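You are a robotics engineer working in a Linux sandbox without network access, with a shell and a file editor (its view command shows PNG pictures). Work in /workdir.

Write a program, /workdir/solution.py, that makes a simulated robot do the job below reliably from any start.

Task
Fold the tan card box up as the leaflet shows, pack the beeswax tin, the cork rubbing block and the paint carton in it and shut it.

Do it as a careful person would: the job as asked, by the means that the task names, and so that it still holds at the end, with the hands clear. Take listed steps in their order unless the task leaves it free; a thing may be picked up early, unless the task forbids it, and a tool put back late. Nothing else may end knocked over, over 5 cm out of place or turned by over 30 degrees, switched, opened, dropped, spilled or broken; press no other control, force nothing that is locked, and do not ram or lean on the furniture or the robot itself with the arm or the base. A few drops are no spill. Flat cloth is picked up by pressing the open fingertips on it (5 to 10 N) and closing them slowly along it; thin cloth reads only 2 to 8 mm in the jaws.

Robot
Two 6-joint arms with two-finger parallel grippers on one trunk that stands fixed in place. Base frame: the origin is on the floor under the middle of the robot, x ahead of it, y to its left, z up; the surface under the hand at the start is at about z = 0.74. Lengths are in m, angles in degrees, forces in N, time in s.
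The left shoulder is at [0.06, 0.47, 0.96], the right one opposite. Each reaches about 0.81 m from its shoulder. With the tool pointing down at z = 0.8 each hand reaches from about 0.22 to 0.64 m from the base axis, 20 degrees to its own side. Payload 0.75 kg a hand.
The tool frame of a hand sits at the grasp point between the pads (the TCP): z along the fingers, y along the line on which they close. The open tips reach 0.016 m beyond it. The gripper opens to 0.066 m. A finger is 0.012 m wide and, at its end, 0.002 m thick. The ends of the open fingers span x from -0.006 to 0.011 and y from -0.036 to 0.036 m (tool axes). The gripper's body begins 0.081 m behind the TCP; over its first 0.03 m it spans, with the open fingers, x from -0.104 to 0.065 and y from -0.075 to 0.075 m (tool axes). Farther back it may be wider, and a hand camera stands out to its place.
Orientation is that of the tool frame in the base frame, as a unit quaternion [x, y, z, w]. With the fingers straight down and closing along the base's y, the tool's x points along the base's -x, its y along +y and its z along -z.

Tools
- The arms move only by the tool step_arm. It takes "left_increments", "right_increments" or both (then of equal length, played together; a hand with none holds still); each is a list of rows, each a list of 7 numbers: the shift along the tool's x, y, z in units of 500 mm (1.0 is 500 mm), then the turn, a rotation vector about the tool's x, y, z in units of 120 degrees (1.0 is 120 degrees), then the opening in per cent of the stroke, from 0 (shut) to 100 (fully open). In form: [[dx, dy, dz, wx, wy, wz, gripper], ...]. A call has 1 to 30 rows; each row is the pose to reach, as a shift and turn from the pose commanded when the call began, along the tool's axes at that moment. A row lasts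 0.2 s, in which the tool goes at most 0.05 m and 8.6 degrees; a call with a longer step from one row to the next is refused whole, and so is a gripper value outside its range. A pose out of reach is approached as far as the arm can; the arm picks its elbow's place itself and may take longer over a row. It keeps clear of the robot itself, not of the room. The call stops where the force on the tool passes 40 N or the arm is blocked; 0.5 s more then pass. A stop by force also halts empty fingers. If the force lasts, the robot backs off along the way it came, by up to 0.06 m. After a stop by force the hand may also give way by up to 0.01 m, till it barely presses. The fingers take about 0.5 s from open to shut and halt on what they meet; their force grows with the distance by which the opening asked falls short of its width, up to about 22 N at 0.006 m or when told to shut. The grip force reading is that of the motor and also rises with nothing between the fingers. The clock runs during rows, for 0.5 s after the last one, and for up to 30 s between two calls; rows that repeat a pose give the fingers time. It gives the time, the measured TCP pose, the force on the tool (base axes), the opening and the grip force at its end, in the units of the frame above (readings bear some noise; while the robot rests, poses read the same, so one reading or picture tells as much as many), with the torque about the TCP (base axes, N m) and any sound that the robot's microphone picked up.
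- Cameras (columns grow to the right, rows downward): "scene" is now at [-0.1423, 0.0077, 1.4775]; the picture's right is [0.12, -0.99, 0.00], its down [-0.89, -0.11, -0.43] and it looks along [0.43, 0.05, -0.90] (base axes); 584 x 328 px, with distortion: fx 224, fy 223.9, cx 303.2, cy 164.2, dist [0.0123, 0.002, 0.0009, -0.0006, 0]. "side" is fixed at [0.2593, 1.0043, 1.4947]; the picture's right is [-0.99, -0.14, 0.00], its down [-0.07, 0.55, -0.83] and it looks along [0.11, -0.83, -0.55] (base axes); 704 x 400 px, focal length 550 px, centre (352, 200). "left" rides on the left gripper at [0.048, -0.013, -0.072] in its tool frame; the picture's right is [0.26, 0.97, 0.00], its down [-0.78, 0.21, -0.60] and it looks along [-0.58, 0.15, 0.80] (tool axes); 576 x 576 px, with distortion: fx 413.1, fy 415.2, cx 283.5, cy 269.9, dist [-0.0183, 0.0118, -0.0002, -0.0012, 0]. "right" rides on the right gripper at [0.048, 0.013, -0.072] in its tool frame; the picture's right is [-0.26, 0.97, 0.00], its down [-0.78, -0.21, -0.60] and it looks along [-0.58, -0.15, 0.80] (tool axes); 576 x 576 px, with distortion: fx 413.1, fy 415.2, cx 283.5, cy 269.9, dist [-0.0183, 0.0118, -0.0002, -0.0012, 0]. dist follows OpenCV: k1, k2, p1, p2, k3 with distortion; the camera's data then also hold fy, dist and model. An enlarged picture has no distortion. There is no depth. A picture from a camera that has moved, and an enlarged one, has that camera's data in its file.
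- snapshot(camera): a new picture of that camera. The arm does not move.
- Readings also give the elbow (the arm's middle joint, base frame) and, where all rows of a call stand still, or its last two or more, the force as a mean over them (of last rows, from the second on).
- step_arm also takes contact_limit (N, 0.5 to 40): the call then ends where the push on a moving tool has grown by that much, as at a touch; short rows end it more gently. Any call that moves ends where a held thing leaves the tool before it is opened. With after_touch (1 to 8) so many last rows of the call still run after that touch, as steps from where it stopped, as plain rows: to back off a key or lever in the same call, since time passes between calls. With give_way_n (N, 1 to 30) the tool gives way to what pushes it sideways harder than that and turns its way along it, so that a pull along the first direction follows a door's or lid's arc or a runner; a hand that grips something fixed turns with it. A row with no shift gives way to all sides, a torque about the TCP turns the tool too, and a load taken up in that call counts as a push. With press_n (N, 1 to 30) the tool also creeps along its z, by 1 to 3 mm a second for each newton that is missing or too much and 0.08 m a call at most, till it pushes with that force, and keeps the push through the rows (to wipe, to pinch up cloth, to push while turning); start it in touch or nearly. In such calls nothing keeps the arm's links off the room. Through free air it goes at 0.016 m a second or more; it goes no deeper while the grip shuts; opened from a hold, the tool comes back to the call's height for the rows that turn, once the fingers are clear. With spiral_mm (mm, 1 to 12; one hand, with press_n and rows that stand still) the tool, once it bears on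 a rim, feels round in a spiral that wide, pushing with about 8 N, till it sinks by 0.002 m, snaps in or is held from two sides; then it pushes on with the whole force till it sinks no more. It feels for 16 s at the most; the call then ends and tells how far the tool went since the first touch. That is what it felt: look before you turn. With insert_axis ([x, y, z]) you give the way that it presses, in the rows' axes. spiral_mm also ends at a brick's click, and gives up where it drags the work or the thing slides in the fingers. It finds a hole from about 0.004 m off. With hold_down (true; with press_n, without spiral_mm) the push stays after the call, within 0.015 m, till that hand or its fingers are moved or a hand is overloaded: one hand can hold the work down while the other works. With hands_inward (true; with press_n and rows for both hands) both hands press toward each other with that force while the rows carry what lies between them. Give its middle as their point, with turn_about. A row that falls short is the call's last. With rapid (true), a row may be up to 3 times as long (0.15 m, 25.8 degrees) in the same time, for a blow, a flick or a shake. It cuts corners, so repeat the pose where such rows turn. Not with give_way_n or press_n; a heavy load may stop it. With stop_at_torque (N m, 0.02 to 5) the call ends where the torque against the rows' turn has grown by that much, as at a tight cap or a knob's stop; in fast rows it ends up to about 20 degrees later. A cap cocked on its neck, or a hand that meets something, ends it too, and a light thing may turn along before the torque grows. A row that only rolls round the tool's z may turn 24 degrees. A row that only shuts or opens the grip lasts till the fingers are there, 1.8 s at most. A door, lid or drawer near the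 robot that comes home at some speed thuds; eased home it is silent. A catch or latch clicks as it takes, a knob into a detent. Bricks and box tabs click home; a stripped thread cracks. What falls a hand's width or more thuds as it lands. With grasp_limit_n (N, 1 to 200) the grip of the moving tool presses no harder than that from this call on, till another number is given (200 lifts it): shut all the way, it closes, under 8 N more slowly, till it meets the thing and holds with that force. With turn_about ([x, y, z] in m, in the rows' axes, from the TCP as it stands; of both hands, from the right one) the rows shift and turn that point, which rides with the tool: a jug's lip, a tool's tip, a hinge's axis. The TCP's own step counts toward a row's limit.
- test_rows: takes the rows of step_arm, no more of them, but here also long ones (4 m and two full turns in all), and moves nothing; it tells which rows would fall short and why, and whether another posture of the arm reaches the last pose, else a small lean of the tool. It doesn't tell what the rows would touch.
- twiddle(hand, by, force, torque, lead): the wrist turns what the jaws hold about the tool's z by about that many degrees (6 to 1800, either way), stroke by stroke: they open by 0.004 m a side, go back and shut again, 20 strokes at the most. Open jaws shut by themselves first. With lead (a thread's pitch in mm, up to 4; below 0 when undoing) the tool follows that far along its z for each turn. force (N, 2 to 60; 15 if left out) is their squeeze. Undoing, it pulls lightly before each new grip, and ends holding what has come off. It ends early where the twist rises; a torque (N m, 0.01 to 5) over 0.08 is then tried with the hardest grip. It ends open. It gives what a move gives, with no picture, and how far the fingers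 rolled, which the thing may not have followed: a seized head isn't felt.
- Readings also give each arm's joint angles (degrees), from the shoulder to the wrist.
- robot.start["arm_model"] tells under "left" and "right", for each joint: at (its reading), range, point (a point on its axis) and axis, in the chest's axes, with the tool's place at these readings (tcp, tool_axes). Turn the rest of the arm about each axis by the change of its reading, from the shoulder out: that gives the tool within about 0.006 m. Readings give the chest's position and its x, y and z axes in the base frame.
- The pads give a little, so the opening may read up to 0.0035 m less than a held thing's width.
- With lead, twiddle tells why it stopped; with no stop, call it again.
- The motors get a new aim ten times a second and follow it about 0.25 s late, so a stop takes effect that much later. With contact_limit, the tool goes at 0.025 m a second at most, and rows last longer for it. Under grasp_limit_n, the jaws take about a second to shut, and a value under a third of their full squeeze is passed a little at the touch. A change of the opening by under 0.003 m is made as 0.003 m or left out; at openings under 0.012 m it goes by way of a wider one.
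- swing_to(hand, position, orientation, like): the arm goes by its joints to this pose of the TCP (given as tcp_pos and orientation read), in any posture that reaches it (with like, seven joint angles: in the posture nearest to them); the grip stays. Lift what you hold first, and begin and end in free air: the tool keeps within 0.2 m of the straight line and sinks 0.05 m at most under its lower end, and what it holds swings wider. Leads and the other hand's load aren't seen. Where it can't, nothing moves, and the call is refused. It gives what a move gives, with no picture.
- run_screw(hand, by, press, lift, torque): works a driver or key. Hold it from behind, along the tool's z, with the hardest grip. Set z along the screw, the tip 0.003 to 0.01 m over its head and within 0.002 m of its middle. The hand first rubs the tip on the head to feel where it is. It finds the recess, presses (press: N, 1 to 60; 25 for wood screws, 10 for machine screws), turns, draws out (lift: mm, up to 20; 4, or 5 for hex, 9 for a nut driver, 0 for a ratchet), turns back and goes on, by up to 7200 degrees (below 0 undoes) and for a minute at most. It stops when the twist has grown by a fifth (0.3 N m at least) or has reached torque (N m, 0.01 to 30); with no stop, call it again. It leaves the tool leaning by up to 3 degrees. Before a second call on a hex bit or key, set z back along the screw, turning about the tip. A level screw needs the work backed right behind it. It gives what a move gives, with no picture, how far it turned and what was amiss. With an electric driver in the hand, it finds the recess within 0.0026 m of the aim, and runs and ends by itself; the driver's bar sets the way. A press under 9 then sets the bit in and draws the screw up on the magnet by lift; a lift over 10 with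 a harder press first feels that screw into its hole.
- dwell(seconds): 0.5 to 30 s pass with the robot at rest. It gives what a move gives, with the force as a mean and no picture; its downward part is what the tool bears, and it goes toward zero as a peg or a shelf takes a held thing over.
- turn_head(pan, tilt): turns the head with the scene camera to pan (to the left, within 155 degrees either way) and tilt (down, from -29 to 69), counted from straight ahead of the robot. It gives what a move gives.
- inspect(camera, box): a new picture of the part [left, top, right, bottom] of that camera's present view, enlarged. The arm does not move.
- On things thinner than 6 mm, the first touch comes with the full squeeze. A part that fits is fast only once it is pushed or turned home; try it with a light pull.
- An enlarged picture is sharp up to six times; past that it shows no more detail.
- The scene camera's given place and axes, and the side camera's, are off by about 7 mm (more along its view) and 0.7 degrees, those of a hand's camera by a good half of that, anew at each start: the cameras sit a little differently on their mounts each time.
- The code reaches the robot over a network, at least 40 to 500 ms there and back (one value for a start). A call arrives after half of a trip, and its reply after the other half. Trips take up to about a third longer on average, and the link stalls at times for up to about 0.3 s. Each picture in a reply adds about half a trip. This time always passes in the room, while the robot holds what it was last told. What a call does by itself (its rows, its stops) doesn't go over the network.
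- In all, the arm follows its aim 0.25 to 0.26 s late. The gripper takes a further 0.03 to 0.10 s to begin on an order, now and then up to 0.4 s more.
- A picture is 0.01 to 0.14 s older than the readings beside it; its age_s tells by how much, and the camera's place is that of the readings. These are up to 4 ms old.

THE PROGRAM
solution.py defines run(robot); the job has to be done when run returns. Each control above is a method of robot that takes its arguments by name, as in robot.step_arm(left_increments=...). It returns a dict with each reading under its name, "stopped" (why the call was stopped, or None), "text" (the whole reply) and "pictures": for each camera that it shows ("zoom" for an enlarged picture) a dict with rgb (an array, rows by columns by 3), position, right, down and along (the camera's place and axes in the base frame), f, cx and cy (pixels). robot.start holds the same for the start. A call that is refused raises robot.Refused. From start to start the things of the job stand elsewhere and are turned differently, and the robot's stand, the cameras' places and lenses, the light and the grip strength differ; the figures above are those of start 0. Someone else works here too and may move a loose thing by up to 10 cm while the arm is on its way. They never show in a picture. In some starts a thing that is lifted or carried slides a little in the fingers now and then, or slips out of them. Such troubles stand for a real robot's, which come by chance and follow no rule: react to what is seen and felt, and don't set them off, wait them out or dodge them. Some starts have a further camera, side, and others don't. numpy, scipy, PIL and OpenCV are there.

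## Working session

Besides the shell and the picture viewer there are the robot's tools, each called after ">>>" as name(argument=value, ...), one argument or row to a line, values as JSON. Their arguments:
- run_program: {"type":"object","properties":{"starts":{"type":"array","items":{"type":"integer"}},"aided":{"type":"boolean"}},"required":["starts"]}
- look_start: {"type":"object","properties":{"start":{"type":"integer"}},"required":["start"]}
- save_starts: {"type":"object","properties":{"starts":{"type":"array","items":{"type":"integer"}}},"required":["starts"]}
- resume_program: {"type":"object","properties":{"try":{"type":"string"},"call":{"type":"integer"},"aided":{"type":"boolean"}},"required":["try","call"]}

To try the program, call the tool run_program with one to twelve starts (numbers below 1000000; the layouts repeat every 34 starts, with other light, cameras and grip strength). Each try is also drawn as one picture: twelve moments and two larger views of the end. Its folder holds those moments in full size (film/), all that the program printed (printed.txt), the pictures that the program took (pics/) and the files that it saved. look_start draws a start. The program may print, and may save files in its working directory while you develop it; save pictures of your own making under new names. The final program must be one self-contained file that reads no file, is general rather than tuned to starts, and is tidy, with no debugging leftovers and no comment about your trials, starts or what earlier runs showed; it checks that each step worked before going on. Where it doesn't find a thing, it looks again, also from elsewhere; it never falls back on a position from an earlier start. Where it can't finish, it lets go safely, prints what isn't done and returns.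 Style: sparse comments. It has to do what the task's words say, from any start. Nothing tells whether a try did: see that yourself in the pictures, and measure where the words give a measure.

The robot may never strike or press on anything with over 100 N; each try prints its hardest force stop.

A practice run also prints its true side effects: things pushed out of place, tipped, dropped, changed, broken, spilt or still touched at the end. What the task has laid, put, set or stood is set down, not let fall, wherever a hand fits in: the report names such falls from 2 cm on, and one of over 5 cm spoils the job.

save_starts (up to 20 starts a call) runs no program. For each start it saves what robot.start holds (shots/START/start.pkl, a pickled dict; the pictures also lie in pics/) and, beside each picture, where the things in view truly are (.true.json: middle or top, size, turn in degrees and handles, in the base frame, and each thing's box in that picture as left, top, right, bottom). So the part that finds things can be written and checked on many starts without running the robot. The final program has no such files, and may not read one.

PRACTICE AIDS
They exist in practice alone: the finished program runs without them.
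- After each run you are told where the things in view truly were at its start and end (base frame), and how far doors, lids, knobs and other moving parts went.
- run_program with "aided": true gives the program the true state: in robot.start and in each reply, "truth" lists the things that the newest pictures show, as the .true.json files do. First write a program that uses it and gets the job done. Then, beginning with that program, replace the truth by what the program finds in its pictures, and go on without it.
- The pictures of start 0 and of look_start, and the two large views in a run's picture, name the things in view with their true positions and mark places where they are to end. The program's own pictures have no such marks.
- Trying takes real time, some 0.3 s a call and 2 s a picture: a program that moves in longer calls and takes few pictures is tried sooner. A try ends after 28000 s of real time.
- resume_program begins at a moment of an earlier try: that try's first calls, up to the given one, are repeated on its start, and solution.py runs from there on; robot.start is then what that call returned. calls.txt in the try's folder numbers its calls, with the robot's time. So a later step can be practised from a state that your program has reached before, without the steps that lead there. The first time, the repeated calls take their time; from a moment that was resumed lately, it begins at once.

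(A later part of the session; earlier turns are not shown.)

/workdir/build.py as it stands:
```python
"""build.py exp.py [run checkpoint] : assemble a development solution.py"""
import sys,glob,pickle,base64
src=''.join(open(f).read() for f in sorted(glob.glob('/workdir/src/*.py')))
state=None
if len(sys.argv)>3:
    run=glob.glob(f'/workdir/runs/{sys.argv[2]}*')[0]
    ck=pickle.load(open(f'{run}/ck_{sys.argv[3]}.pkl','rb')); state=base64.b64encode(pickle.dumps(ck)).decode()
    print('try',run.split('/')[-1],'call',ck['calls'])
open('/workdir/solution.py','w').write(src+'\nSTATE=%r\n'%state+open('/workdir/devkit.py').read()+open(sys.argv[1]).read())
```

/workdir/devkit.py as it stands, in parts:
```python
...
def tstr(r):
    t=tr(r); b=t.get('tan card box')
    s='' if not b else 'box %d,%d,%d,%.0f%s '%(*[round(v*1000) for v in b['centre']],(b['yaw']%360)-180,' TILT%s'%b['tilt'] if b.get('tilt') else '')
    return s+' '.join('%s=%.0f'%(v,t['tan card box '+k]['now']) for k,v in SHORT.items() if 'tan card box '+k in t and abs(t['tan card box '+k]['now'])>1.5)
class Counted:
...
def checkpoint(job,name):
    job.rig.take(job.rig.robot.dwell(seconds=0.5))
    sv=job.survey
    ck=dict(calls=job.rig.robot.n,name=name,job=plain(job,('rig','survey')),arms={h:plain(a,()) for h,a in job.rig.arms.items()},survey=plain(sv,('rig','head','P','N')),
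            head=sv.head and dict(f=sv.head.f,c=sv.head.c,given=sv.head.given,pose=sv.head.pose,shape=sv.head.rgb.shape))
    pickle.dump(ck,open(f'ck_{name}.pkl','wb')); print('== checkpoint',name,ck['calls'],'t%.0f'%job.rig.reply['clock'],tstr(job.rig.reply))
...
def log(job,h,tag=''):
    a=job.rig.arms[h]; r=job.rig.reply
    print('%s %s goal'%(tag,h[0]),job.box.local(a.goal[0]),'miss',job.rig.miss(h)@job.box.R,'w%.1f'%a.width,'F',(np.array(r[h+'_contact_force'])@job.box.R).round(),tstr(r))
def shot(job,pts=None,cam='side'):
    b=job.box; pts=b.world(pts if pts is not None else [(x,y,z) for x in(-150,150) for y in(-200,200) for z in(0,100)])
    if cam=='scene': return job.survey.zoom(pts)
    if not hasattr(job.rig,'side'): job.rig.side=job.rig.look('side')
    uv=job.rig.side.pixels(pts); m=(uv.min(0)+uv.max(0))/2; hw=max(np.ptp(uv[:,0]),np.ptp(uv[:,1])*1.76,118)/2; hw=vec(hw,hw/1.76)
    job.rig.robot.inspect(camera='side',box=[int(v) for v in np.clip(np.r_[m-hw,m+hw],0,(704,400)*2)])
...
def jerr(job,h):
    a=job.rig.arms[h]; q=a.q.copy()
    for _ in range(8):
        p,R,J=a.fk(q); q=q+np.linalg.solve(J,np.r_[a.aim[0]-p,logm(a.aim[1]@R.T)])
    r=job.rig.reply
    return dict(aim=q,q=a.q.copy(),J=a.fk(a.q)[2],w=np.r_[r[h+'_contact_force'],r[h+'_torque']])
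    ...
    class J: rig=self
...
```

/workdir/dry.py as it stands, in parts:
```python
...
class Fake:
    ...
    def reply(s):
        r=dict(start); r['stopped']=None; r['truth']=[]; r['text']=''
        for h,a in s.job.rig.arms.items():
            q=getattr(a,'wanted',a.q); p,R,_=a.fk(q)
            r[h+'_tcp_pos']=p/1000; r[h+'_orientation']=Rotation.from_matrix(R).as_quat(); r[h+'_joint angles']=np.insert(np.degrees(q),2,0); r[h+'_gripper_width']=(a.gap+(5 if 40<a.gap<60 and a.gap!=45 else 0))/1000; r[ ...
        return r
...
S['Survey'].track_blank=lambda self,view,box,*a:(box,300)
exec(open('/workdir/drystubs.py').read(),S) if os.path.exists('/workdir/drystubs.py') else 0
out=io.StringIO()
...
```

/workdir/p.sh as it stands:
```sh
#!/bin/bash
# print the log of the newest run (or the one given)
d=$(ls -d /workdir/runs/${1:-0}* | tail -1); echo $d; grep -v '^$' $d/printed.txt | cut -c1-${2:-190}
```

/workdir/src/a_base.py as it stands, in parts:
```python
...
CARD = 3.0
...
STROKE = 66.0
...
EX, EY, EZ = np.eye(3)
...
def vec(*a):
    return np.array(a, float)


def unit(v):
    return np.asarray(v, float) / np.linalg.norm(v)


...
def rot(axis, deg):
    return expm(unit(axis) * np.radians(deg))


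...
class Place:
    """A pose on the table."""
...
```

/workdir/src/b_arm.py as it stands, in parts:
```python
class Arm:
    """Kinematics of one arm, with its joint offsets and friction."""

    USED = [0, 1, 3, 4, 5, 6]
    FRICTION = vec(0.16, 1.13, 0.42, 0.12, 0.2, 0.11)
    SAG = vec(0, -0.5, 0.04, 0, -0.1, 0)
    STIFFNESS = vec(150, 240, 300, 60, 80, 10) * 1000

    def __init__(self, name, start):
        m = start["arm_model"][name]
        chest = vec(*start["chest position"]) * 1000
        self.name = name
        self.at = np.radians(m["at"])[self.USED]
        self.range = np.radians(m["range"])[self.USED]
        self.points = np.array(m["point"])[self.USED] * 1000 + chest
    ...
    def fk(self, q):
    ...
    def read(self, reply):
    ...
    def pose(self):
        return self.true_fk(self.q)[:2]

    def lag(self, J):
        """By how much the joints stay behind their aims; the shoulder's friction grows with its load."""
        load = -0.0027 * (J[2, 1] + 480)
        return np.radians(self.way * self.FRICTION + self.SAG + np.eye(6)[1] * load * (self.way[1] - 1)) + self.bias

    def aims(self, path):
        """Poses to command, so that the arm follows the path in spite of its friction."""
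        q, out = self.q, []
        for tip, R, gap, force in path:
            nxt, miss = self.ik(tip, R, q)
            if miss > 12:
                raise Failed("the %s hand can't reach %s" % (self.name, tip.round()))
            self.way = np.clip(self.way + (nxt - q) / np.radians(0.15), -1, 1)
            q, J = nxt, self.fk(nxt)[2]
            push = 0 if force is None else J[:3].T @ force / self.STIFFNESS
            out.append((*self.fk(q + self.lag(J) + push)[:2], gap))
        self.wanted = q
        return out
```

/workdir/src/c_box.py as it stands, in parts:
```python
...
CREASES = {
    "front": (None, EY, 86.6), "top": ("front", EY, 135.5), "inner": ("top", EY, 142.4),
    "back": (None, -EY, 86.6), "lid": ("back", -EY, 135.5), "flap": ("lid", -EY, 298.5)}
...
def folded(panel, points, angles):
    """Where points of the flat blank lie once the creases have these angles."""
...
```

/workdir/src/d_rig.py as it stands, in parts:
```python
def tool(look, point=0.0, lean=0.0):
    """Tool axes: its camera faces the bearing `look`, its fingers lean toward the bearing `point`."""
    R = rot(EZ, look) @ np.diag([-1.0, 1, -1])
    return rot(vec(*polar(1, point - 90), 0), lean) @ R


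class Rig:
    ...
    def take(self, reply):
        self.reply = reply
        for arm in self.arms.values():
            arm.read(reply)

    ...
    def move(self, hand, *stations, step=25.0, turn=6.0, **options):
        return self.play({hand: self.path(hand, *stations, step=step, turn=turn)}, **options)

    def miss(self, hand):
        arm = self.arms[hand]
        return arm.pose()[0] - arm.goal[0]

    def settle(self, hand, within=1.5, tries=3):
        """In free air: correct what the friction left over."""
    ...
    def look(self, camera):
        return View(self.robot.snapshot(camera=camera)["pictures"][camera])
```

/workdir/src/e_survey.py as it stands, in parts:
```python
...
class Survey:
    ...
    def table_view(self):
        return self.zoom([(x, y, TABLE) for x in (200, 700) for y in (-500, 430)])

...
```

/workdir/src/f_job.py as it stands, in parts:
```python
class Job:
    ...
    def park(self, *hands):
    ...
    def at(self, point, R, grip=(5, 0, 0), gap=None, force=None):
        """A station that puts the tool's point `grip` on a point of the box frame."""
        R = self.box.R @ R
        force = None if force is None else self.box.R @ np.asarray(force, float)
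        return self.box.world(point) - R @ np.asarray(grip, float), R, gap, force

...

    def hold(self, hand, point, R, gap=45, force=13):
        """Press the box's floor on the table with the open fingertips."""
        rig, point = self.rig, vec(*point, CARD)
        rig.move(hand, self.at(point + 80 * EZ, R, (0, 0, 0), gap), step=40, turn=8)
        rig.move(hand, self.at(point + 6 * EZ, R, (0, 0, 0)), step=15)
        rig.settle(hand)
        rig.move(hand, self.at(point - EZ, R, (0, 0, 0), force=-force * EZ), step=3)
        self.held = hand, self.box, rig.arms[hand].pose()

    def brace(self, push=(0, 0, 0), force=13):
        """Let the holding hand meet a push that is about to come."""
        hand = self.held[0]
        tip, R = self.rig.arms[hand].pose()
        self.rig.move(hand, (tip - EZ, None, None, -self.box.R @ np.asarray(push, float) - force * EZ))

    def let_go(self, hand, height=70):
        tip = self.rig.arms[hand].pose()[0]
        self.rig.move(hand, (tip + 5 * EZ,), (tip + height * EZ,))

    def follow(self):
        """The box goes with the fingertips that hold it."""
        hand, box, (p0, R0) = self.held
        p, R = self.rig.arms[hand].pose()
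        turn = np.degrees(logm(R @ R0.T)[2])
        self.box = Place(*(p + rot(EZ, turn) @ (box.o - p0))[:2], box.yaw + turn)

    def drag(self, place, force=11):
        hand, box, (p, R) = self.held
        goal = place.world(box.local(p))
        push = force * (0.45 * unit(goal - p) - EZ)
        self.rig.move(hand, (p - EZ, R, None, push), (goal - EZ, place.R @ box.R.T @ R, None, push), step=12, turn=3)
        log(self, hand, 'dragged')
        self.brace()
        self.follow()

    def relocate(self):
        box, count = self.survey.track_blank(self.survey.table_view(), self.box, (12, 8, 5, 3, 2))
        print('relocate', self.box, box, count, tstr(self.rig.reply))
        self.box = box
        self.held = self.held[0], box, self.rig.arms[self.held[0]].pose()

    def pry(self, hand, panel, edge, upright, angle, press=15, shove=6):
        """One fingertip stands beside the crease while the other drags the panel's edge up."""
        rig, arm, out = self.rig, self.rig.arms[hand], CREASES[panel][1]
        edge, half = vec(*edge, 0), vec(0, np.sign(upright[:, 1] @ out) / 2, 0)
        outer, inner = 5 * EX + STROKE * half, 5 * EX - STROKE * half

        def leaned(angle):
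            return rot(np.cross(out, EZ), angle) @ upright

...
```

```bash
cd /workdir && ./p.sh
```

```text
/workdir/runs/026_start7
 r goal [ -0. -25.   2.] miss [-0.9 -0.5  1.3] w45.0 F [-6. -9. 23.] box 383,-2,741,1 
dragged r goal [-2.7 13.9  2.3] miss [ 2.5 -1.2  1.5] w45.0 F [ -6. -15.  19.] box 383,36,741,0 
 r goal [ -0.9 -25.8   2.8] miss [-0.   0.2  0.8] w45.0 F [-4. -4. 17.] box 383,36,741,0 
relocate (384.6, 29.1, -0.2 deg) (385.1, 29.0, -0.0 deg) 378 box 383,36,741,0 
== checkpoint A 40 t68 box 383,36,741,0 
outer [-142.5   60.     0.4] l goal [-109.9   65.     0.6] miss [0.3 0.  2.3] w65.9 F [-3.  5. 12.] box 383,36,741,0 
shut ff9 [-80.4  59.8   2.7] [-139.2   60.     0.1] l goal [-109.8   65.     0.9] miss [-0.  -0.1  0.5] w58.9 F [-12.   9.  22.] box 383,36,741,0 
up g56.9 ff10 l goal [-104.6   65.    17.4] miss [-2.1 -0.6  0.4] w51.8 F [-19.  13.  24.] box 383,36,741,0 RS=39
off (385.5, 29.0, -0.0 deg) l goal [-131.6   64.2   62.9] miss [-0.3 -2.1 -0.3] w65.8 F [  6. -10.  -3.] box 383,36,741,0 RS=18
 r goal [ -1.9 -25.5   2.6] miss [ 0.4 -0.   1. ] w45.0 F [ 2. -5. 20.] box 383,36,741,0 RS=18
under l goal [-108.6   60.     5.4] miss [ 0.2  0.3 -0.9] w65.8 F [-5. 10.  4.] box 383,36,741,0 RS=18
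a35 l goal [-96.7  60.   21.7] miss [ 1.2 -0.5 -1. ] w65.9 F [ 2. -9. -6.] box 383,36,741,0 RS=36
a55 l goal [-84.6  60.   37.7] miss [-0.6 -0.7 -3. ] w65.9 F [ 2. -8. -9.] box 383,36,741,0 RS=53
a70 l goal [-73.8  60.   44.7] miss [-1.7 -0.8 -3.1] w65.9 F [-5.  2. -8.] box 383,36,741,0 RS=67
a90 l goal [-61.3  60.   47.4] miss [-2.3 -1.2 -1.5] w65.9 F [-11.  10.   3.] box 383,36,741,0 RS=84
a110 l goal [-48.6  60.   45.7] miss [-0.6 -1.4 -1.5] w65.9 F [-11.   8.   4.] box 383,36,741,0 RS=108
a130 l goal [-37.3  60.   39.8] miss [-0.  -1.6 -1.8] w65.9 F [-9.  7.  6.] box 383,36,741,0 RS=130
a150 l goal [-28.7  60.   30.3] miss [-3.5 -1.9  3.2] w65.9 F [-14.  12.  18.] box 383,36,741,0 RS=141 RFE=-11 RBE=-11
held l goal [-28.7  60.   30.3] miss [-0.9 -1.8  0.1] w65.9 F [-9.  7. 12.] box 383,36,741,0 RS=148 RFE=-34 RBE=-34
back l goal [-75.4  60.   44.2] miss [ 0.9 -0.3 -0.2] w65.8 F [ 6. -8. -4.] box 383,36,741,0 RS=88 RFE=-16 RBE=-16
 l goal [-74.6  59.6  84. ] miss [ 0.9 -1.3 -0.2] w65.8 F [-0.  2. -6.] box 383,36,741,0 RS=88 RFE=-16 RBE=-16
relocate (385.6, 29.0, -0.0 deg) (385.9, 29.2, -0.2 deg) 301 box 383,36,741,0 RS=88 RFE=-16 RBE=-16
dragged r goal [-49.4 -19.9   2.5] miss [-2.  -0.5  1.9] w45.3 F [11.  8.  2.] box 345,41,741,2 RS=87 RFE=-16 RBE=-16
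 r goal [ -0.6 -25.5   3.4] miss [-1.  -0.   0.7] w45.1 F [7. 8. 5.] box 344,41,741,2 RS=87 RFE=-16 RBE=-16
relocate (334.8, 34.5, 0.4 deg) (347.0, 34.4, 1.4 deg) 248 box 344,41,741,2 RS=87 RFE=-16 RBE=-16
== checkpoint B 72 t126 box 344,41,741,2 RS=87 RFE=-16 RBE=-16
outer [142.6  61.6   0. ] l goal [109.9  65.    0.6] miss [-0.3  1.4  2.1] w65.3 F [-13.  13.  14.] box 345,41,741,2 RS=87 RFE=-16 RBE=-16
shut ff7 [82.6 61.8  2.9] [140.3  62.4   0.5] l goal [109.8  65.    0.5] miss [1.6 2.1 1.1] w57.8 F [11. -0. 14.] box 344,41,741,2 RS=87 RFE=-16 RBE=-16
up g56.0 ff0 l goal [105.1  65.   17.1] miss [-3.   2.2 -0.5] w47.0 F [12. -6.  7.] box 341,41,741,3 LS=11 RS=87 RFE=-16 RBE=-16
off (348.1, 33.2, 0.6 deg) l goal [122.3  68.7  61.2] miss [-2.3  1.1 -2. ] w65.9 F [-10.   9.   1.] box 341,41,741,3 LS=11 RS=87 RFE=-16 RBE=-16
 r goal [-15.  -24.3   3.1] miss [ 0.8 -0.9  0.8] w45.3 F [-4.  1. 10.] box 341,41,741,3 LS=11 RS=87 RFE=-16 RBE=-16
outer [143.8  60.1   0. ] l goal [109.9  65.    0.6] miss [1. 0. 2.] w65.1 F [-15.  16.  14.] box 342,41,741,3 LS=11 RS=87 RFE=-16 RBE=-16
shut ff0 [79.8 59.8  2.8] [134.7  59.8   0.2] l goal [109.8  65.    0.5] miss [-2.5 -0.2  1. ] w54.9 F [ 8. -1.  8.] box 342,40,741,3 LS=11 RS=87 RFE=-16 RBE=-16
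Traceback (most recent call last):
  File "solution.py", line 717, in run
    try: experiment(job,at)
         ~~~~~~~~~~^^^^^^^^
  File "solution.py", line 750, in experiment
    job.raise_side('far side'); job.park('left'); job.relocate(); checkpoint(job,'sides')
    ~~~~~~~~~~~~~~^^^^^^^^^^^^
  File "solution.py", line 639, in raise_side
    self.pry("left", name, (140.3 * s, y), tool(90), 42)
    ~~~~~~~~^^^^^^^^^^^^^^^^^^^^^^^^^^^^^^^^^^^^^^^^^^^^
  File "solution.py", line 622, in pry
    rig.move(hand, *path)
    ~~~~~~~~^^^^^^^^^^^^^
  File "solution.py", line 350, in move
    return self.play({hand: self.path(hand, *stations, step=step, turn=turn)}, **options)
           ~~~~~~~~~^^^^^^^^^^^^^^^^^^^^^^^^^^^^^^^^^^^^^^^^^^^^^^^^^^^^^^^^^^^^^^^^^^^^^
  File "solution.py", line 344, in play
    aims = {h: self.arms[h].aims(path) for h, path in paths.items()}
               ~~~~~~~~~~~~~~~~~^^^^^^
  File "solution.py", line 152, in aims
    raise Failed("the %s hand can't reach %s" % (self.name, tip.round()))
<run_path>.Failed: the left hand can't reach [454.  99. 757.]
```

```bash
cd /workdir && python3 - <<'E'
s=open('src/b_arm.py').read()
a=s.index("    def lag(self"); b=s.index("    def aims(self")
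s=s[:a]+'''    def lag(self, J, force=None):
        """By how much the joints stay behind their aims. Their friction grows with the load they bear."""
        torque = np.zeros(6) if force is None else J[:3].T @ force
        reach = -0.0027 * (J[2, 1] + 480) * np.eye(6)[1]
        borne = np.ones(6)
        borne[1:3] = np.clip(np.abs(1 + torque[1:3] / (self.WEIGHT * J[2, 1:3])), 0.2, 1.5)
        friction = self.way * borne * (self.FRICTION + reach)
        return np.radians(friction + self.SAG - reach) + self.bias + torque / self.STIFFNESS

'''+s[b:]
s=s.replace('''            push = 0 if force is None else J[:3].T @ force / self.STIFFNESS
            out.append((*self.fk(q + self.lag(J) + push)[:2], gap))''','''            out.append((*self.fk(q + self.lag(J, force))[:2], gap))''')
s=s.replace("    STIFFNESS =","    WEIGHT = vec(21, 15)\n    STIFFNESS =")
open('src/b_arm.py','w').write(s)
E
cat > exp.py <<'E'
def experiment(job,at):
    rig=job.rig; job.survey.table_view()
    for hand,s in(('right',-1),('left',1)):
        R=tool(90*s,-90*s,30); arm=rig.arms[hand]
        job.hold(hand,(0,25*s),R,force=14); log(job,hand,'hold')
        p,R=arm.goal; rad=unit(vec(p[0]-60,p[1]-470*s,0)); tan=np.cross(EZ,rad)
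        def show(tag):
            F=vec(*rig.reply[hand+'_contact_force']); m=rig.miss(hand); e=jerr(job,hand)
            print(tag,'F',vec(F@rad,F@tan,F[2]),'miss',vec(m@rad,m@tan,m[2]),'dq',np.degrees(arm.wanted-arm.q)*10,'way',arm.way,tstr(rig.reply))
        show('hold'); rig.take(rig.robot.dwell(seconds=15)); show('dwell')
        for N in(8,16):
            for d,to in((-rad,-20*rad),(rad,0*rad),(tan,20*tan),(-tan,0*tan)):
                rig.move(hand,(p+to,None,None,N*(0.4*d-EZ)),step=6); show('N%d r%d t%d'%(N,round(d@rad),round(d@tan)))
        job.let_go(hand); job.park(hand)
E
python3 build.py exp.py 019 cal && python3 dry.py 7
```

```text
try 019_start7 call 32
dry ok, 22 lines
```

>>> resume_program(
  try="019_start7",
  call=32,
  aided=true,
)

```text
start 7: the program ran to its end; ended at 141 s after 35 calls; force stops 0; side effects: none; picture: runs/027_start7/film.png
truly, at the start (base frame, m): tan card box middle [0.382, -0.002, 0.741], turned -179.0 degrees; beeswax tin middle [0.594, -0.267, 0.75], turned 9.0 degrees; tan card box inside top [0.382, -0.004, 0.743], turned -179.0 degrees; cork rubbing block middle [0.614, -0.112, 0.75], turned 108.0 degrees; paint carton middle [0.589, 0.057, 0.75], turned -151.0 degrees; tan card box front wall middle [0.38, 0.109, 0.741], turned to -0.0 degrees (shut 90.0, open 0.0); tan card box wall top middle [0.38, 0.137, 0.741], turned to -0.0 degrees (shut 90.0, open 0.0); tan card box right front ear middle [0.264, 0.108, 0.741], turned to -0.0 degrees (shut 90.0, open 0.0); tan card box right side middle [0.266, -0.005, 0.741], turned to 0.0 degrees (shut 90.0, open 0.0); tan card box inner wall middle [0.379, 0.164, 0.741], turned to -0.0 degrees (shut 90.0, open 0.0); tan card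 box left front ear middle [0.496, 0.112, 0.741], turned to -0.0 degrees (shut 90.0, open 0.0); tan card box left side middle [0.499, 0.0, 0.741], turned to 0.0 degrees (shut 90.0, open 0.0); tan card box back wall middle [0.385, -0.114, 0.741], turned to -0.0 degrees (shut 90.0, open 0.0); tan card box right lid wing middle [0.281, -0.225, 0.741], turned to 0.0 degrees (shut 90.0, open 0.0); tan card box right back ear middle [0.269, -0.115, 0.741], turned to 0.0 degrees (shut 90.0, open 0.0); tan card box lid middle [0.387, -0.22, 0.741], turned to 0.0 degrees (shut 90.0, open 0.0)
truly, at the end (base frame, m): tan card box middle [0.389, -0.008, 0.742], turned -179.0 degrees; beeswax tin middle [0.594, -0.267, 0.75], turned 9.0 degrees; tan card box inside top [0.389, -0.009, 0.743], turned -179.0 degrees; cork rubbing block middle [0.614, -0.112, 0.75], turned 108.0 degrees; paint carton middle [0.589, 0.057, 0.75], turned -151.0 degrees; tan card box lid flap middle [0.397, -0.326, 0.741], turned to 0.0 degrees (shut 90.0, open 0.0); tan card box right lid wing middle [0.288, -0.231, 0.742], turned to 0.2 degrees (shut 90.0, open 0.0); tan card box lid middle [0.394, -0.225, 0.741], turned to 0.0 degrees (shut 90.0, open 0.0); tan card box left lid wing middle [0.5, -0.226, 0.742], turned to 0.1 degrees (shut 90.0, open 0.0); tapered walnut key middle [0.582, 0.395, 0.757], turned -90.0 degrees; brass pivot pin middle [0.579, 0.479, 0.756], turned -90.0 degrees; tapered walnut key middle [0.582, 0.353, 0.757], turned -90.0 degrees; walnut treadle bar middle [0.582, 0.437, 0.756], turned -90.0 degrees; tan card box inner wall middle [0.385, 0.159, 0.742], turned to 0.0 degrees (shut 90.0, open 0.0); pin rest middle [0.582, 0.395, 0.747], turned -90.0 degrees; tapered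 walnut key middle [0.582, 0.311, 0.757], turned -90.0 degrees
truly, parts that move: tan card box front wall turns from 90 (shut) to 0 (open) degrees: -0 at the start, -0 to 0.2 on the way, 0 at the end; tan card box wall top turns from 90 (shut) to 0 (open) degrees: -0 at the start, -0 to -0 on the way, 0 at the end; tan card box right front ear turns from 90 (shut) to 0 (open) degrees: -0 at the start, -0 to -0 on the way, 0 at the end; tan card box right side turns from 90 (shut) to 0 (open) degrees: 0 at the start, 0 to 0.4 on the way, 0.4 at the end; tan card box inner wall turns from 90 (shut) to 0 (open) degrees: -0 at the start, -0 to -0 on the way, 0 at the end; tan card box left front ear turns from 90 (shut) to 0 (open) degrees: -0 at the start, -0 to 0.1 on the way, 0.1 at the end; tan card box left side turns from 90 (shut) to 0 (open) degrees: 0 at the start, 0 to 0.4 on the way, 0.4 at the end; tan card box back wall turns from 90 (shut) to 0 (open) degrees: -0 at the start, -0 to 0.1 on the way, -0 at the end
-1. -1.  1.  1. -1. -1.] box 380,14,741,1 
N8 r1 t0 F [-14.1  -0.9   9.4] miss [-0.2  1.1  2.1] dq [ 1.3  3.6 -3.1 -2.1  1.   3.2] way [ 1.  1. -1. -1.  1.  1.] box 388,1,741,0 
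N8 r0 t1 F [-9.5 -6.  12.2] miss [-0.4 -1.2  2.4] dq [-2.4  5.3 -5.2  1.6  4.5 -8.6] way [-1.  1. -1. -1.  1. -1.] box 399,9,741,0 
N8 r0 t-1 F [6.2 4.6 1.8] miss [ 0.7 -1.2  2.1] dq [-0.3  0.9  3.1  1.2 -5.7 -3.9] way [ 1.  -1.   1.  -0.1 -1.   1. ] box 389,-2,741,1 
N16 r-1 t0 F [16.   1.  11.7] miss [ 0.9 -1.7  2.5] dq [-0.9  1.7  2.6  1.9 -5.2 -3.3] way [-1. -1.  1.  1. -1. -1.] box 379,11,741,1 
N16 r1 t0 F [-15.    0.1  15.1] miss [-1.   1.7  2.2] dq [ 1.2  5.7 -7.2 -3.   5.1 -0.7] way [ 0.6  1.  -1.  -1.   1.   1. ] box 390,-1,741,1 
N16 r0 t1 F [-8.7 -8.6 16.6] miss [-0.9 -1.3  2.3] dq [-2.   4.7 -3.5  4.7  0.4 -8.9] way [-1.  1. -1. -1.  1. -1.] box 402,6,741,0 
N16 r0 t-1 F [ 4.9  7.1 11.3] miss [ 0.8 -3.   2.2] dq [-1.7  1.1  2.1 -2.8 -4.7  2.2] way [ 1.  -1.   1.   0.7 -1.   1. ] box 389,-7,741,1
```

```bash
cd /workdir && ./p.sh
```

```text
/workdir/runs/027_start7
hold r goal [ -0. -25.   2.] miss [-2.3 -2.4  1.4] w45.0 F [-4. -6. 18.] box 383,-2,741,1 
hold F [-7.4 -0.8 18. ] miss [-3.3  0.4  1.4] dq [-0.2  5.3 -5.9  5.8 -2.2 -4.5] way [ 0.2  1.  -0.1  1.  -1.  -1. ] box 383,-2,741,1 
dwell F [-6.9 -0.6 18.5] miss [-2.3  0.5  1.6] dq [-0.8  5.  -5.3  4.2 -0.  -3.3] way [ 0.2  1.  -0.1  1.  -1.  -1. ] box 383,-1,741,1 
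N8 r-1 t0 F [13.3 -1.9  2.8] miss [1.4 0.2 1.9] dq [-0.7  1.2  2.6  4.1 -1.5 -5. ] way [-1. -1.  1.  1. -1. -1.] box 375,-12,741,1 
N8 r1 t0 F [-14.4  -0.6  12.9] miss [-0.8 -1.5  1.5] dq [ 0.8  3.5 -2.8  3.8  1.  -6.4] way [ 1.  1. -1. -1.  1.  1.] box 386,1,741,1 
N8 r0 t1 F [ 7.6 -6.8  4.6] miss [ 0.8 -1.2  2. ] dq [ 1.   1.9  1.2  3.5 -1.4 -6.5] way [ 1.  -0.6  1.   0.9 -1.   1. ] box 373,13,741,1 
N8 r0 t-1 F [-9.6  7.1 12. ] miss [-0.3  1.1  1.7] dq [-1.1  2.7 -1.2  1.8 -1.1 -3.4] way [-1.   1.  -1.   0.7  1.  -1. ] box 384,4,741,1 
N16 r-1 t0 F [15.  -0.3 12.4] miss [-0.7  0.7  1.5] dq [ 0.   2.8 -2.4 -2.1 -1.3  3.9] way [-1. -1.  1.  1. -1. -1.] box 375,-12,741,1 
N16 r1 t0 F [-15.9   0.1  16.4] miss [-0.1 -1.3  1.4] dq [-0.   3.5 -3.6  1.9  4.6 -5.4] way [ 1.  1. -1. -1.  1.  1.] box 387,4,741,0 
N16 r0 t1 F [ 6.7 -8.1 12.2] miss [0.3 0.3 1.8] dq [ 1.7  0.6  2.4 -2.8 -6.8  6.3] way [ 1.  -0.6  1.   0.5 -1.   1. ] box 372,16,741,1 
N16 r0 t-1 F [-6.6  9.3 16.7] miss [-0.6  1.7  1.4] dq [-2.2  3.4 -3.9 -0.9  2.6 -2.4] way [-1.  1. -1. -1.  1. -1.] box 385,6,741,0 
hold l goal [ 0. 25.  2.] miss [-1.1  2.4  2. ] w45.0 F [-8. 10. 18.] box 386,5,741,0 
hold F [-12.8  -1.4  18.5] miss [-2.6  0.5  2. ] dq [ 1.9  4.1 -2.4  4.3 -7.7 -2.4] way [-0.7  1.  -0.5  1.  -1.  -1. ] box 386,5,741,0 
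dwell F [-8.2 -0.9 17.5] miss [-1.   0.2  2. ] dq [ 1.4  2.6  0.2  2.8 -6.5 -1.7] way [-0.7  1.  -0.5  1.  -1.  -1. ] box 387,4,741,0 
N8 r-1 t0 F [13.5  0.2  3.5] miss [2.8 0.8 2.3] dq [ 1.3 -0.1  4.4 -2.7 -1.7 -0.7] way [-1. -1.  1.  1. -1. -1.] box 380,14,741,1 
N8 r1 t0 F [-14.1  -0.9   9.4] miss [-0.2  1.1  2.1] dq [ 1.3  3.6 -3.1 -2.1  1.   3.2] way [ 1.  1. -1. -1.  1.  1.] box 388,1,741,0 
N8 r0 t1 F [-9.5 -6.  12.2] miss [-0.4 -1.2  2.4] dq [-2.4  5.3 -5.2  1.6  4.5 -8.6] way [-1.  1. -1. -1.  1. -1.] box 399,9,741,0 
N8 r0 t-1 F [6.2 4.6 1.8] miss [ 0.7 -1.2  2.1] dq [-0.3  0.9  3.1  1.2 -5.7 -3.9] way [ 1.  -1.   1.  -0.1 -1.   1. ] box 389,-2,741,1 
N16 r-1 t0 F [16.   1.  11.7] miss [ 0.9 -1.7  2.5] dq [-0.9  1.7  2.6  1.9 -5.2 -3.3] way [-1. -1.  1.  1. -1. -1.] box 379,11,741,1 
N16 r1 t0 F [-15.    0.1  15.1] miss [-1.   1.7  2.2] dq [ 1.2  5.7 -7.2 -3.   5.1 -0.7] way [ 0.6  1.  -1.  -1.   1.   1. ] box 390,-1,741,1 
N16 r0 t1 F [-8.7 -8.6 16.6] miss [-0.9 -1.3  2.3] dq [-2.   4.7 -3.5  4.7  0.4 -8.9] way [-1.  1. -1. -1.  1. -1.] box 402,6,741,0 
N16 r0 t-1 F [ 4.9  7.1 11.3] miss [ 0.8 -3.   2.2] dq [-1.7  1.1  2.1 -2.8 -4.7  2.2] way [ 1.  -1.   1.   0.7 -1.   1. ] box 389,-7,741,1 
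```

```bash
cd /workdir && python3 - <<'E'
s=open('src/f_job.py').read()
s=s.replace("gap=45, force=13)","gap=45, force=17)").replace("push=(0, 0, 0), force=13)","push=(0, 0, 0), force=17)")
s=s.replace("(tip - EZ, None, None, -self.box.R","(tip - 2 * EZ, None, None, -self.box.R")
s=s.replace("def drag(self, place, force=11)","def drag(self, place, force=15)").replace("0.45 * unit(goal - p)","0.4 * unit(goal - p)")
a=s.index("    def pry(self")
s=s[:a]+'''    def pry(self, hand, panel, edge, upright, angle, press=20, shove=6):
        """One fingertip stands beside the crease while the other drags the panel's edge up."""
        rig, arm, out = self.rig, self.rig.arms[hand], CREASES[panel][1]
        edge, half = vec(*edge, 0), vec(0, np.sign(upright[:, 1] @ out) / 2, 0)
        outer, inner = 5 * EX + STROKE * half, 5 * EX - STROKE * half

        def leaned(angle):
            return rot(np.cross(out, EZ), angle) @ upright

        spot = edge + 2.5 * out
        rig.move(hand, self.at(spot + 75 * EZ, leaned(-4.5), outer, STROKE), step=40, turn=8)
        rig.move(hand, self.at(spot + 6 * EZ, leaned(-4.5), outer), step=15)
        rig.settle(hand)
        rig.move(hand, self.at(spot - 2 * EZ, leaned(-4.5), outer, force=-5 * EZ), step=3)
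        table = self.spot(hand, outer)[2]
        log(self, hand, 'outer %s' % self.spot(hand, outer))
        foot = spot - STROKE * out + (table + CARD - 1) * EZ
        rig.move(hand, self.at(foot, leaned(-2.6), inner, force=-press * EZ))
        push = -press * EZ - shove * out
        rig.move(hand, *[(None, None, 56, -press * EZ)] * 3, (None, None, 56, self.box.R @ push))
        width = arm.width
        log(self, hand, 'shut ff%.0f %s %s' % (rig.reply[hand + '_finger_force'], self.spot(hand, 5 * EX - width * half), self.spot(hand, 5 * EX + width * half)))
        foot += 3 * out
        path = []
        for a in np.linspace(0, angle, 9)[1:]:
            span = folded(panel, edge, {panel: a}) - foot * (1, 1, 0) - CARD * EZ
            gap, lean = np.linalg.norm(span), np.degrees(np.arctan2(span[2], span @ out))
            path.append(self.at(foot, leaned(lean), 5 * EX - gap * half, gap - 8, push))
        rig.move(hand, *path)
        log(self, hand, 'up g%.1f ff%.0f' % (gap, rig.reply[hand + '_finger_force']))
        rig.take(rig.robot.dwell(seconds=6))
        self.back_off(hand, out, leaned(10))

    def back_off(self, hand, out, R):
        tip, out = self.rig.arms[hand].pose()[0], self.box.R @ out
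        self.rig.move(hand, (tip + 4 * EZ,), (tip + 10 * EZ + 4 * out,), (tip + 18 * EZ + 10 * out, None, STROKE),
                      (tip + 25 * out + 55 * EZ, self.box.R @ R))
        log(self, hand, 'off')

    def curl(self, hand, panel, edge, upright, over, press=16):
        """Bend a raised panel further by closing the fingers, one of which stands on its parent."""
        rig, (_, out, distance) = self.rig, CREASES[panel]
        edge, half = vec(*edge, 0), vec(0, np.sign(upright[:, 1] @ out) / 2, 0)
        foot = edge - (edge @ out - distance + 33) * out + CARD * EZ
        start = self.angle(panel)

        def station(a, lift=0, force=0, wider=0):
            span = folded(panel, edge - 11 * out, {panel: a}) - foot
            gap, lean = np.linalg.norm(span), np.degrees(np.arctan2(span[2], span @ out))
            R = rot(np.cross(out, EZ), min(lean, 54)) @ upright
            gap = min(gap + wider, STROKE)
            return self.at(foot + lift * EZ, R, 5 * EX - gap * half, gap - (force > 0) * 1.5, -force * EZ)

        rig.move(hand, station(start - 20, 60, wider=20), step=40, turn=8)
        rig.move(hand, station(start - 20, 5, wider=20))
        rig.settle(hand)
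        rig.move(hand, station(start - 20, -1, press, 20))
        log(self, hand, 'seat')
        for a in np.linspace(start, over, 5)[1:]:
            rig.move(hand, *[station(b, -1, press) for b in (a - 12, a)])
            log(self, hand, 'a%d' % a)
        rig.take(rig.robot.dwell(seconds=10))
        log(self, hand, 'held')
        rig.move(hand, *[station(a, 4, 0, 3) for a in np.linspace(over, 60, 7)], station(60, 60, 0, 10))
        log(self, hand, 'off')

    def raise_side(self, name, over=139):
        rig, out = self.rig, CREASES[name][1]
        s, y = out[0], 60
        upright, grip = tool(90, -90, 15), (0, -33 * s, 0)
        self.brace(-3 * out)
        for _ in range(3):
            if self.angle(name) > 7:
                break
            self.pry("left", name, (140.3 * s, y), tool(90), 40)
        self.follow()

        def station(angle, force=0, off=0):
            lean = 16 if s > 0 else np.interp(angle, (25, 60), (6, 16))
            pad = rot(EY, s * (lean + 6)) @ EZ
            if angle < 84 - lean:
                corner = folded(name, (140.3 * s, y, -off), {name: angle})
                point = corner - min(12, max(corner[2] - 1, 0)) * pad + off * out
            else:
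                point = folded(name, (128.3 * s, y, -off), {name: angle})
            push = rot(EY, -s * angle) @ (EZ - out * (angle < 45)) * force
            return self.at(point, rot(EY, s * lean) @ upright, grip, force=push)

        start = self.angle(name)
        tip, R, _, _ = station(start, off=4)
        rig.move("left", (tip + 45 * EZ, R), (tip, R))
        rig.settle("left")
        log(self, "left", 'under')
        rig.move("left", *[station(a, 4) for a in np.linspace(start, over, 14)])
        log(self, "left", 'over')
        for _ in range(3):
            rig.take(rig.robot.dwell(seconds=12))
            log(self, "left", 'held')
        rig.move("left", *[station(a, off=3) for a in np.linspace(over - 10, 70, 8)])
        self.let_go("left", 40)
        log(self, "left", 'back')
        self.brace()
        self.follow()

    def fold_ear(self, hand, name, over=143):
        rig, (side, out, distance) = self.rig, CREASES[name]
        s, way = CREASES[side][1][0], out[1]
        R, lean = tool(90 * way, -90 * way, 18), self.angle(side)

        def station(a, off=0, lift=0):
            point = folded(name, (138.3 * s, way * (distance + 36), -8 - off), {side: lean, name: a})
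            return self.at(point + lift * EZ, R, (4, 0, -13), 0)

        start = min(self.angle(name), 60) - 10
        rig.move(hand, station(start, 6, 45), step=40, turn=8)
        rig.move(hand, station(start, 6))
        rig.settle(hand)
        rig.move(hand, *[station(a) for a in np.linspace(start, over, 14)])
        log(self, hand, 'over')
        rig.take(rig.robot.dwell(seconds=10))
        log(self, hand, 'held')
        rig.move(hand, *[station(a, 2) for a in np.linspace(over - 10, 70, 6)], station(70, 2, 40))
        log(self, hand, 'back')

    def lift_end(self, hand, panel, length, R, grip, angle, squeeze=9):
        """Press a fingertip against the end of a chain of panels and drag it up till its first crease gives."""
        rig, out = self.rig, CREASES[panel][1]
        end = length * out
        self.brace(-0.5 * squeeze * out)
        rig.move(hand, self.at(end + 3 * out + 60 * EZ, R, grip, STROKE), step=40, turn=8)
        rig.move(hand, self.at(end + 3 * out + 7 * EZ, R, grip), step=15)
        rig.settle(hand)
        rig.move(hand, self.at(end + 2 * out - 2 * EZ, R, grip, force=-3 * EZ), step=3)
        level = self.spot(hand, grip)[2] * EZ
        rig.move(hand, self.at(end + level - 1.5 * out, R, grip, force=-2 * EZ - squeeze * out))
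        log(self, hand, 'squeeze')
        path = []
        for a in np.linspace(0, angle, 9)[1:]:
            force = rot(np.cross(out, EZ), a) @ (2 * EZ - squeeze * out)
            path.append(self.at(folded(panel, end - 1.5 * out, {panel: a}) + level, R, grip, force=force))
        rig.move(hand, *path)
        log(self, hand, 'lifted')
        rig.take(rig.robot.dwell(seconds=5))
        tip = rig.arms[hand].pose()[0]
        rig.move(hand, (tip + self.box.R @ (28 * out),), (tip + self.box.R @ (35 * out + 30 * EZ),))
        self.brace()
        self.follow()
        log(self, hand, 'off')

    def fold_front(self):
        rig = self.rig
        for _ in range(3):
            if self.angle("front") > 7:
                break
            self.lift_end("left", "front", 188.7, rot(EX, -14) @ tool(0), (5, 33, 0), 36)

        def station(front, bend, off=0, force=0):
            angles, way = {"front": front, "top": bend, "inner": bend}, front + 2 * bend
            lean = np.interp(way, (70, 130, 180, 225, 265), (42, 35, 30, 12, 0))
            if way < 115 - lean:
                corner = folded("inner", (0, 188.7, -off), angles)
                point = corner - min(12, max(corner[2] - 2, 0)) * (rot(EX, 25 - lean) @ EZ) + off * EY
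            else:
                point = folded("inner", (0, 176.7, -off), angles)
            gap = min(np.interp(way, (60, 110, 160, 180), (0, 60, 60, 50)),
                      STROKE if way < 150 else (88.5 - point[1]) / np.cos(np.radians(lean)))
            push = rot(EX, way) @ (EZ - EY * (way < 50)) * force
            return self.at(point, rot(EX, -lean) @ tool(0), (5, -gap / 2 - np.interp(way, (150, 200), (1.5, 0)), 0), gap, push)

        front, bend = self.angle("front"), self.angle("top")
        self.brace(-3 * EY)
        tip, R, gap, _ = station(front, bend, 5)
        rig.move("left", (tip + 40 * EZ + 10 * EY, R, gap), (tip, R), step=30, turn=8)
        rig.settle("left")
        log(self, "left", 'under')
        for part in np.array_split(np.c_[np.linspace(front, 90, 12), np.linspace(bend, 10, 12)], 3):
            rig.move("left", *[station(f, b, force=2.5) for f, b in part])
            log(self, "left", 'front %s' % part[-1])
        shot(self, cam='scene')
        for part in np.array_split(np.linspace(15, 90, 16), 6):
            rig.move("left", *[station(90, b, force=4 * (b < 45)) for b in part])
            log(self, "left", 'bend %s' % part[-1])
        rig.move("left", *[(None, None, 0)] * 3)
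        log(self, "left", 'pinched')
        rig.look("left")
        rig.move("left", *[(None, None, 30)] * 2)
        log(self, "left", 'open')
        self.let_go("left", 80)
        self.brace()
        self.follow()
'''
open('src/f_job.py','w').write(s)
E
cat > exp.py <<'E'
def experiment(job,at):
    rig=job.rig
    job.hold('right',(0,-25),tool(-90,90,30)); log(job,'right')
    job.drag(Place(382,42,0)); log(job,'right')
    job.relocate(); checkpoint(job,'A')
    job.raise_side('near side'); job.raise_side('far side'); job.park('left'); job.relocate(); checkpoint(job,'sides')
    job.fold_ear('left','near front ear'); job.fold_ear('left','far front ear'); job.park('left'); job.relocate(); checkpoint(job,'ears')
    job.fold_front(); job.park('left'); job.relocate(); checkpoint(job,'front')
E
python3 - <<'E'
s=open('/workdir/dry.py').read()
s=s.replace("exec(open('/workdir/drystubs.py')","CNT={}\ndef ang(job,n):\n    CNT[n]=CNT.get(n,0)+1\n    return 0 if CNT[n]==1 or 'ear' in n else 88 if 'side' in n and CNT[n]>3 else 16\nS['Job'].angle=ang\nexec(open('/workdir/drystubs.py')")
open('/workdir/dry.py','w').write(s)
E
python3 build.py exp.py 019 cal && python3 dry.py 7
```

```text
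try 019_start7 call 32
dry ok, 60 lines
 ! {'ldeck': 11} experiment:868 raise_side:672 pry:609
 ! {'ldeck': 11} experiment:868 raise_side:672 pry:611
 ! {'ldeck': 13} experiment:868 raise_side:672 pry:615
 ! {'ldeck': 13} experiment:868 raise_side:672 pry:617
 ! {'ldeck': 6} experiment:868 raise_side:688
 ! {'ldeck': 10} experiment:868 raise_side:691
 ! {'hands': 15} experiment:868 raise_side:672 pry:626
 ! {'ldeck': -1} experiment:869 fold_ear:712
 ! {'ldeck': -10} experiment:869 fold_ear:713
 ! {'ldeck': -10} experiment:869 fold_ear:715
 ! {'ldeck': 6} experiment:869 fold_ear:719
```

```bash
cd /workdir && sed -i "s/88 if 'side' in n and CNT\[n\]>3 else 16/88 if 'side' in n and sys._getframe(1).f_code.co_name!='raise_side' else 16/; s/return 0 if CNT\[n\]==1 or 'ear' in n else/return 0 if CNT[n]==1 and sys._getframe(1).f_code.co_name in('raise_side','fold_front') or 'ear' in n else/" dry.py && sed -i 's/(25, 60), (6, 16))/(25, 60), (4, 16))/' src/f_job.py && python3 build.py exp.py 019 cal && python3 dry.py 7
```

```text
try 019_start7 call 32
dry ok, 60 lines
 ! {'ldeck': 11} experiment:868 raise_side:672 pry:609
 ! {'ldeck': 11} experiment:868 raise_side:672 pry:611
 ! {'ldeck': 13} experiment:868 raise_side:672 pry:615
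 ! {'ldeck': 13} experiment:868 raise_side:672 pry:617
 ! {'ldeck': 9} experiment:868 raise_side:688
 ! {'ldeck': 13} experiment:868 raise_side:691
 ! {'hands': 15} experiment:868 raise_side:672 pry:626
 ! {'ldeck': -1} experiment:869 fold_ear:712
 ! {'ldeck': -10} experiment:869 fold_ear:713
 ! {'ldeck': -10} experiment:869 fold_ear:715
 ! {'ldeck': 6} experiment:869 fold_ear:719
```

>>> resume_program(
  try="019_start7",
  call=32,
  aided=true,
)

```text
start 7: the program ran to its end; ended at 362 s after 134 calls; force stops 3, the hardest at 40 N; side effects: kit is still touched; picture: runs/028_start7/film.png
truly, at the start (base frame, m): tan card box middle [0.382, -0.002, 0.741], turned -179.0 degrees; beeswax tin middle [0.594, -0.267, 0.75], turned 9.0 degrees; tan card box inside top [0.382, -0.004, 0.743], turned -179.0 degrees; cork rubbing block middle [0.614, -0.112, 0.75], turned 108.0 degrees; paint carton middle [0.589, 0.057, 0.75], turned -151.0 degrees; tan card box front wall middle [0.38, 0.109, 0.741], turned to -0.0 degrees (shut 90.0, open 0.0); tan card box wall top middle [0.38, 0.137, 0.741], turned to -0.0 degrees (shut 90.0, open 0.0); tan card box right front ear middle [0.264, 0.108, 0.741], turned to -0.0 degrees (shut 90.0, open 0.0); tan card box right side middle [0.266, -0.005, 0.741], turned to 0.0 degrees (shut 90.0, open 0.0); tan card box inner wall middle [0.379, 0.164, 0.741], turned to -0.0 degrees (shut 90.0, open 0.0); tan card box left front ear middle [0.496, 0.112, 0.741], turned to -0.0 degrees (shut 90.0, open 0.0); tan card box left side middle [0.499, 0.0, 0.741], turned to 0.0 degrees (shut 90.0, open 0.0); tan card box back wall middle [0.385, -0.114, 0.741], turned to -0.0 degrees (shut 90.0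, open 0.0); tan card box right lid wing middle [0.281, -0.225, 0.741], turned to 0.0 degrees (shut 90.0, open 0.0); tan card box right back ear middle [0.269, -0.115, 0.741], turned to 0.0 degrees (shut 90.0, open 0.0); tan card box lid middle [0.387, -0.22, 0.741], turned to 0.0 degrees (shut 90.0, open 0.0)
truly, at the end (base frame, m): tan card box middle [0.311, 0.018, 0.741], turned -162.0 degrees; beeswax tin middle [0.594, -0.267, 0.75], turned 9.0 degrees; tan card box inside top [0.312, 0.016, 0.743], turned -162.0 degrees; cork rubbing block middle [0.614, -0.112, 0.75], turned 108.0 degrees; paint carton middle [0.589, 0.057, 0.75], turned -151.0 degrees; tan card box left side middle [0.421, 0.053, 0.75], turned to 20.1 degrees (shut 90.0, open 0.0); tan card box front wall middle [0.277, 0.124, 0.742], turned to 0.1 degrees (shut 90.0, open 0.0); tan card box back wall middle [0.345, -0.088, 0.741], turned to 0.0 degrees (shut 90.0, open 0.0); tan card box right side middle [0.221, -0.011, 0.766], turned to 82.5 degrees (shut 90.0, open 0.0); tan card box left front ear middle [0.386, 0.16, 0.75], turned to 0.5 degrees (shut 90.0, open 0.0); tan card box wall top middle [0.269, 0.15, 0.742], turned to -0.0 degrees (shut 90.0, open 0.0); tan card box left back ear middle [0.454, -0.053, 0.75], turned to 0.3 degrees (shut 90.0, open 0.0); tan card box inner wall middle [0.261, 0.177, 0.742], turned to -0.0 degrees (shut 90.0, open 0.0); tan card box right back ear middle [0.255, -0.116, 0.766], turned to -0.2 degrees (shut 90.0, open 0.0); tan card box lid middle [0.377, -0.189, 0.741], turned to -0.0 degrees (shut 90.0, open 0.0); tan card box left lid wing middle [0.479, -0.16, 0.742], turned to 0.0 degrees (shut 90.0, open 0.0)
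truly, parts that move: tan card box front wall turns from 90 (shut) to 0 (open) degrees: -0 at the start, -0 to 0.5 on the way, 0.1 at the end; tan card box wall top turns from 90 (shut) to 0 (open) degrees: -0 at the start, -0 to -0 on the way, -0 at the end; tan card box right front ear turns from 90 (shut) to 0 (open) degrees: -0 at the start, -11.8 to 0.6 on the way, -0.3 at the end; tan card box right side turns from 90 (shut) to 0 (open) degrees: 0 at the start, 0 to 140.2 on the way, 82.5 at the end; tan card box inner wall turns from 90 (shut) to 0 (open) degrees: -0 at the start, -0 to -0 on the way, -0 at the end; tan card box left front ear turns from 90 (shut) to 0 (open) degrees: -0 at the start, -0 to 0.7 on the way, 0.5 at the end; tan card box left side turns from 90 (shut) to 0 (open) degrees: 0 at the start, 0 to 37.2 on the way, 20.1 at the end; tan card box back wall turns from 90 (shut) to 0 (open) degrees: -0 at the start, -0 to 0.1 on the way, 0 at the end
.0 l goal [ 5.  84.5 62.2] miss [-6.7  1.5 -6.8] w59.7 F [-6.  7.  3.] box 311,18,741,18 LS=20 RS=82
bend 40.0 l goal [ 5.  69.3 50.7] miss [ -6.2   5.4 -10. ] w46.7 F [-5.  7.  3.] box 311,18,741,18 LS=20 RS=82
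bend 55.0 l goal [ 5.  68.4 35.9] miss [-4.4  3.4 -7.3] w43.7 F [-6.  7.  2.] box 311,18,741,18 LS=20 RS=82
bend 70.0 l goal [ 5.  72.7 24.5] miss [-5.9  4.4 -7.5] w31.7 F [-6.  9.  2.] box 311,18,741,18 LS=20 RS=82
bend 80.0 l goal [ 5.  77.6 19. ] miss [-6.7  3.9 -7.8] w21.8 F [-6.  8.  2.] box 311,18,741,18 LS=20 RS=82
bend 90.0 l goal [ 5.  83.4 16.1] miss [-5.8  3.9 -7.8] w10.7 F [-6.  9.  3.] box 311,18,741,18 LS=20 RS=82
pinched l goal [ 5.  83.4 16.1] miss [-4.8  3.6 -7.2] w0.0 F [-2.  2. -6.] box 311,18,741,18 LS=20 RS=82
open l goal [ 5.  83.4 16.1] miss [-3.7  2.2 -6.5] w30.1 F [ 1. -3. -4.] box 311,18,741,18 LS=20 RS=82
relocate (338.8, 47.6, 2.7 deg) (325.2, 48.8, 3.6 deg) 38 box 311,18,741,18 LS=20 RS=82
== checkpoint front 166 t362 box 311,18,741,18 LS=20 RS=82
```

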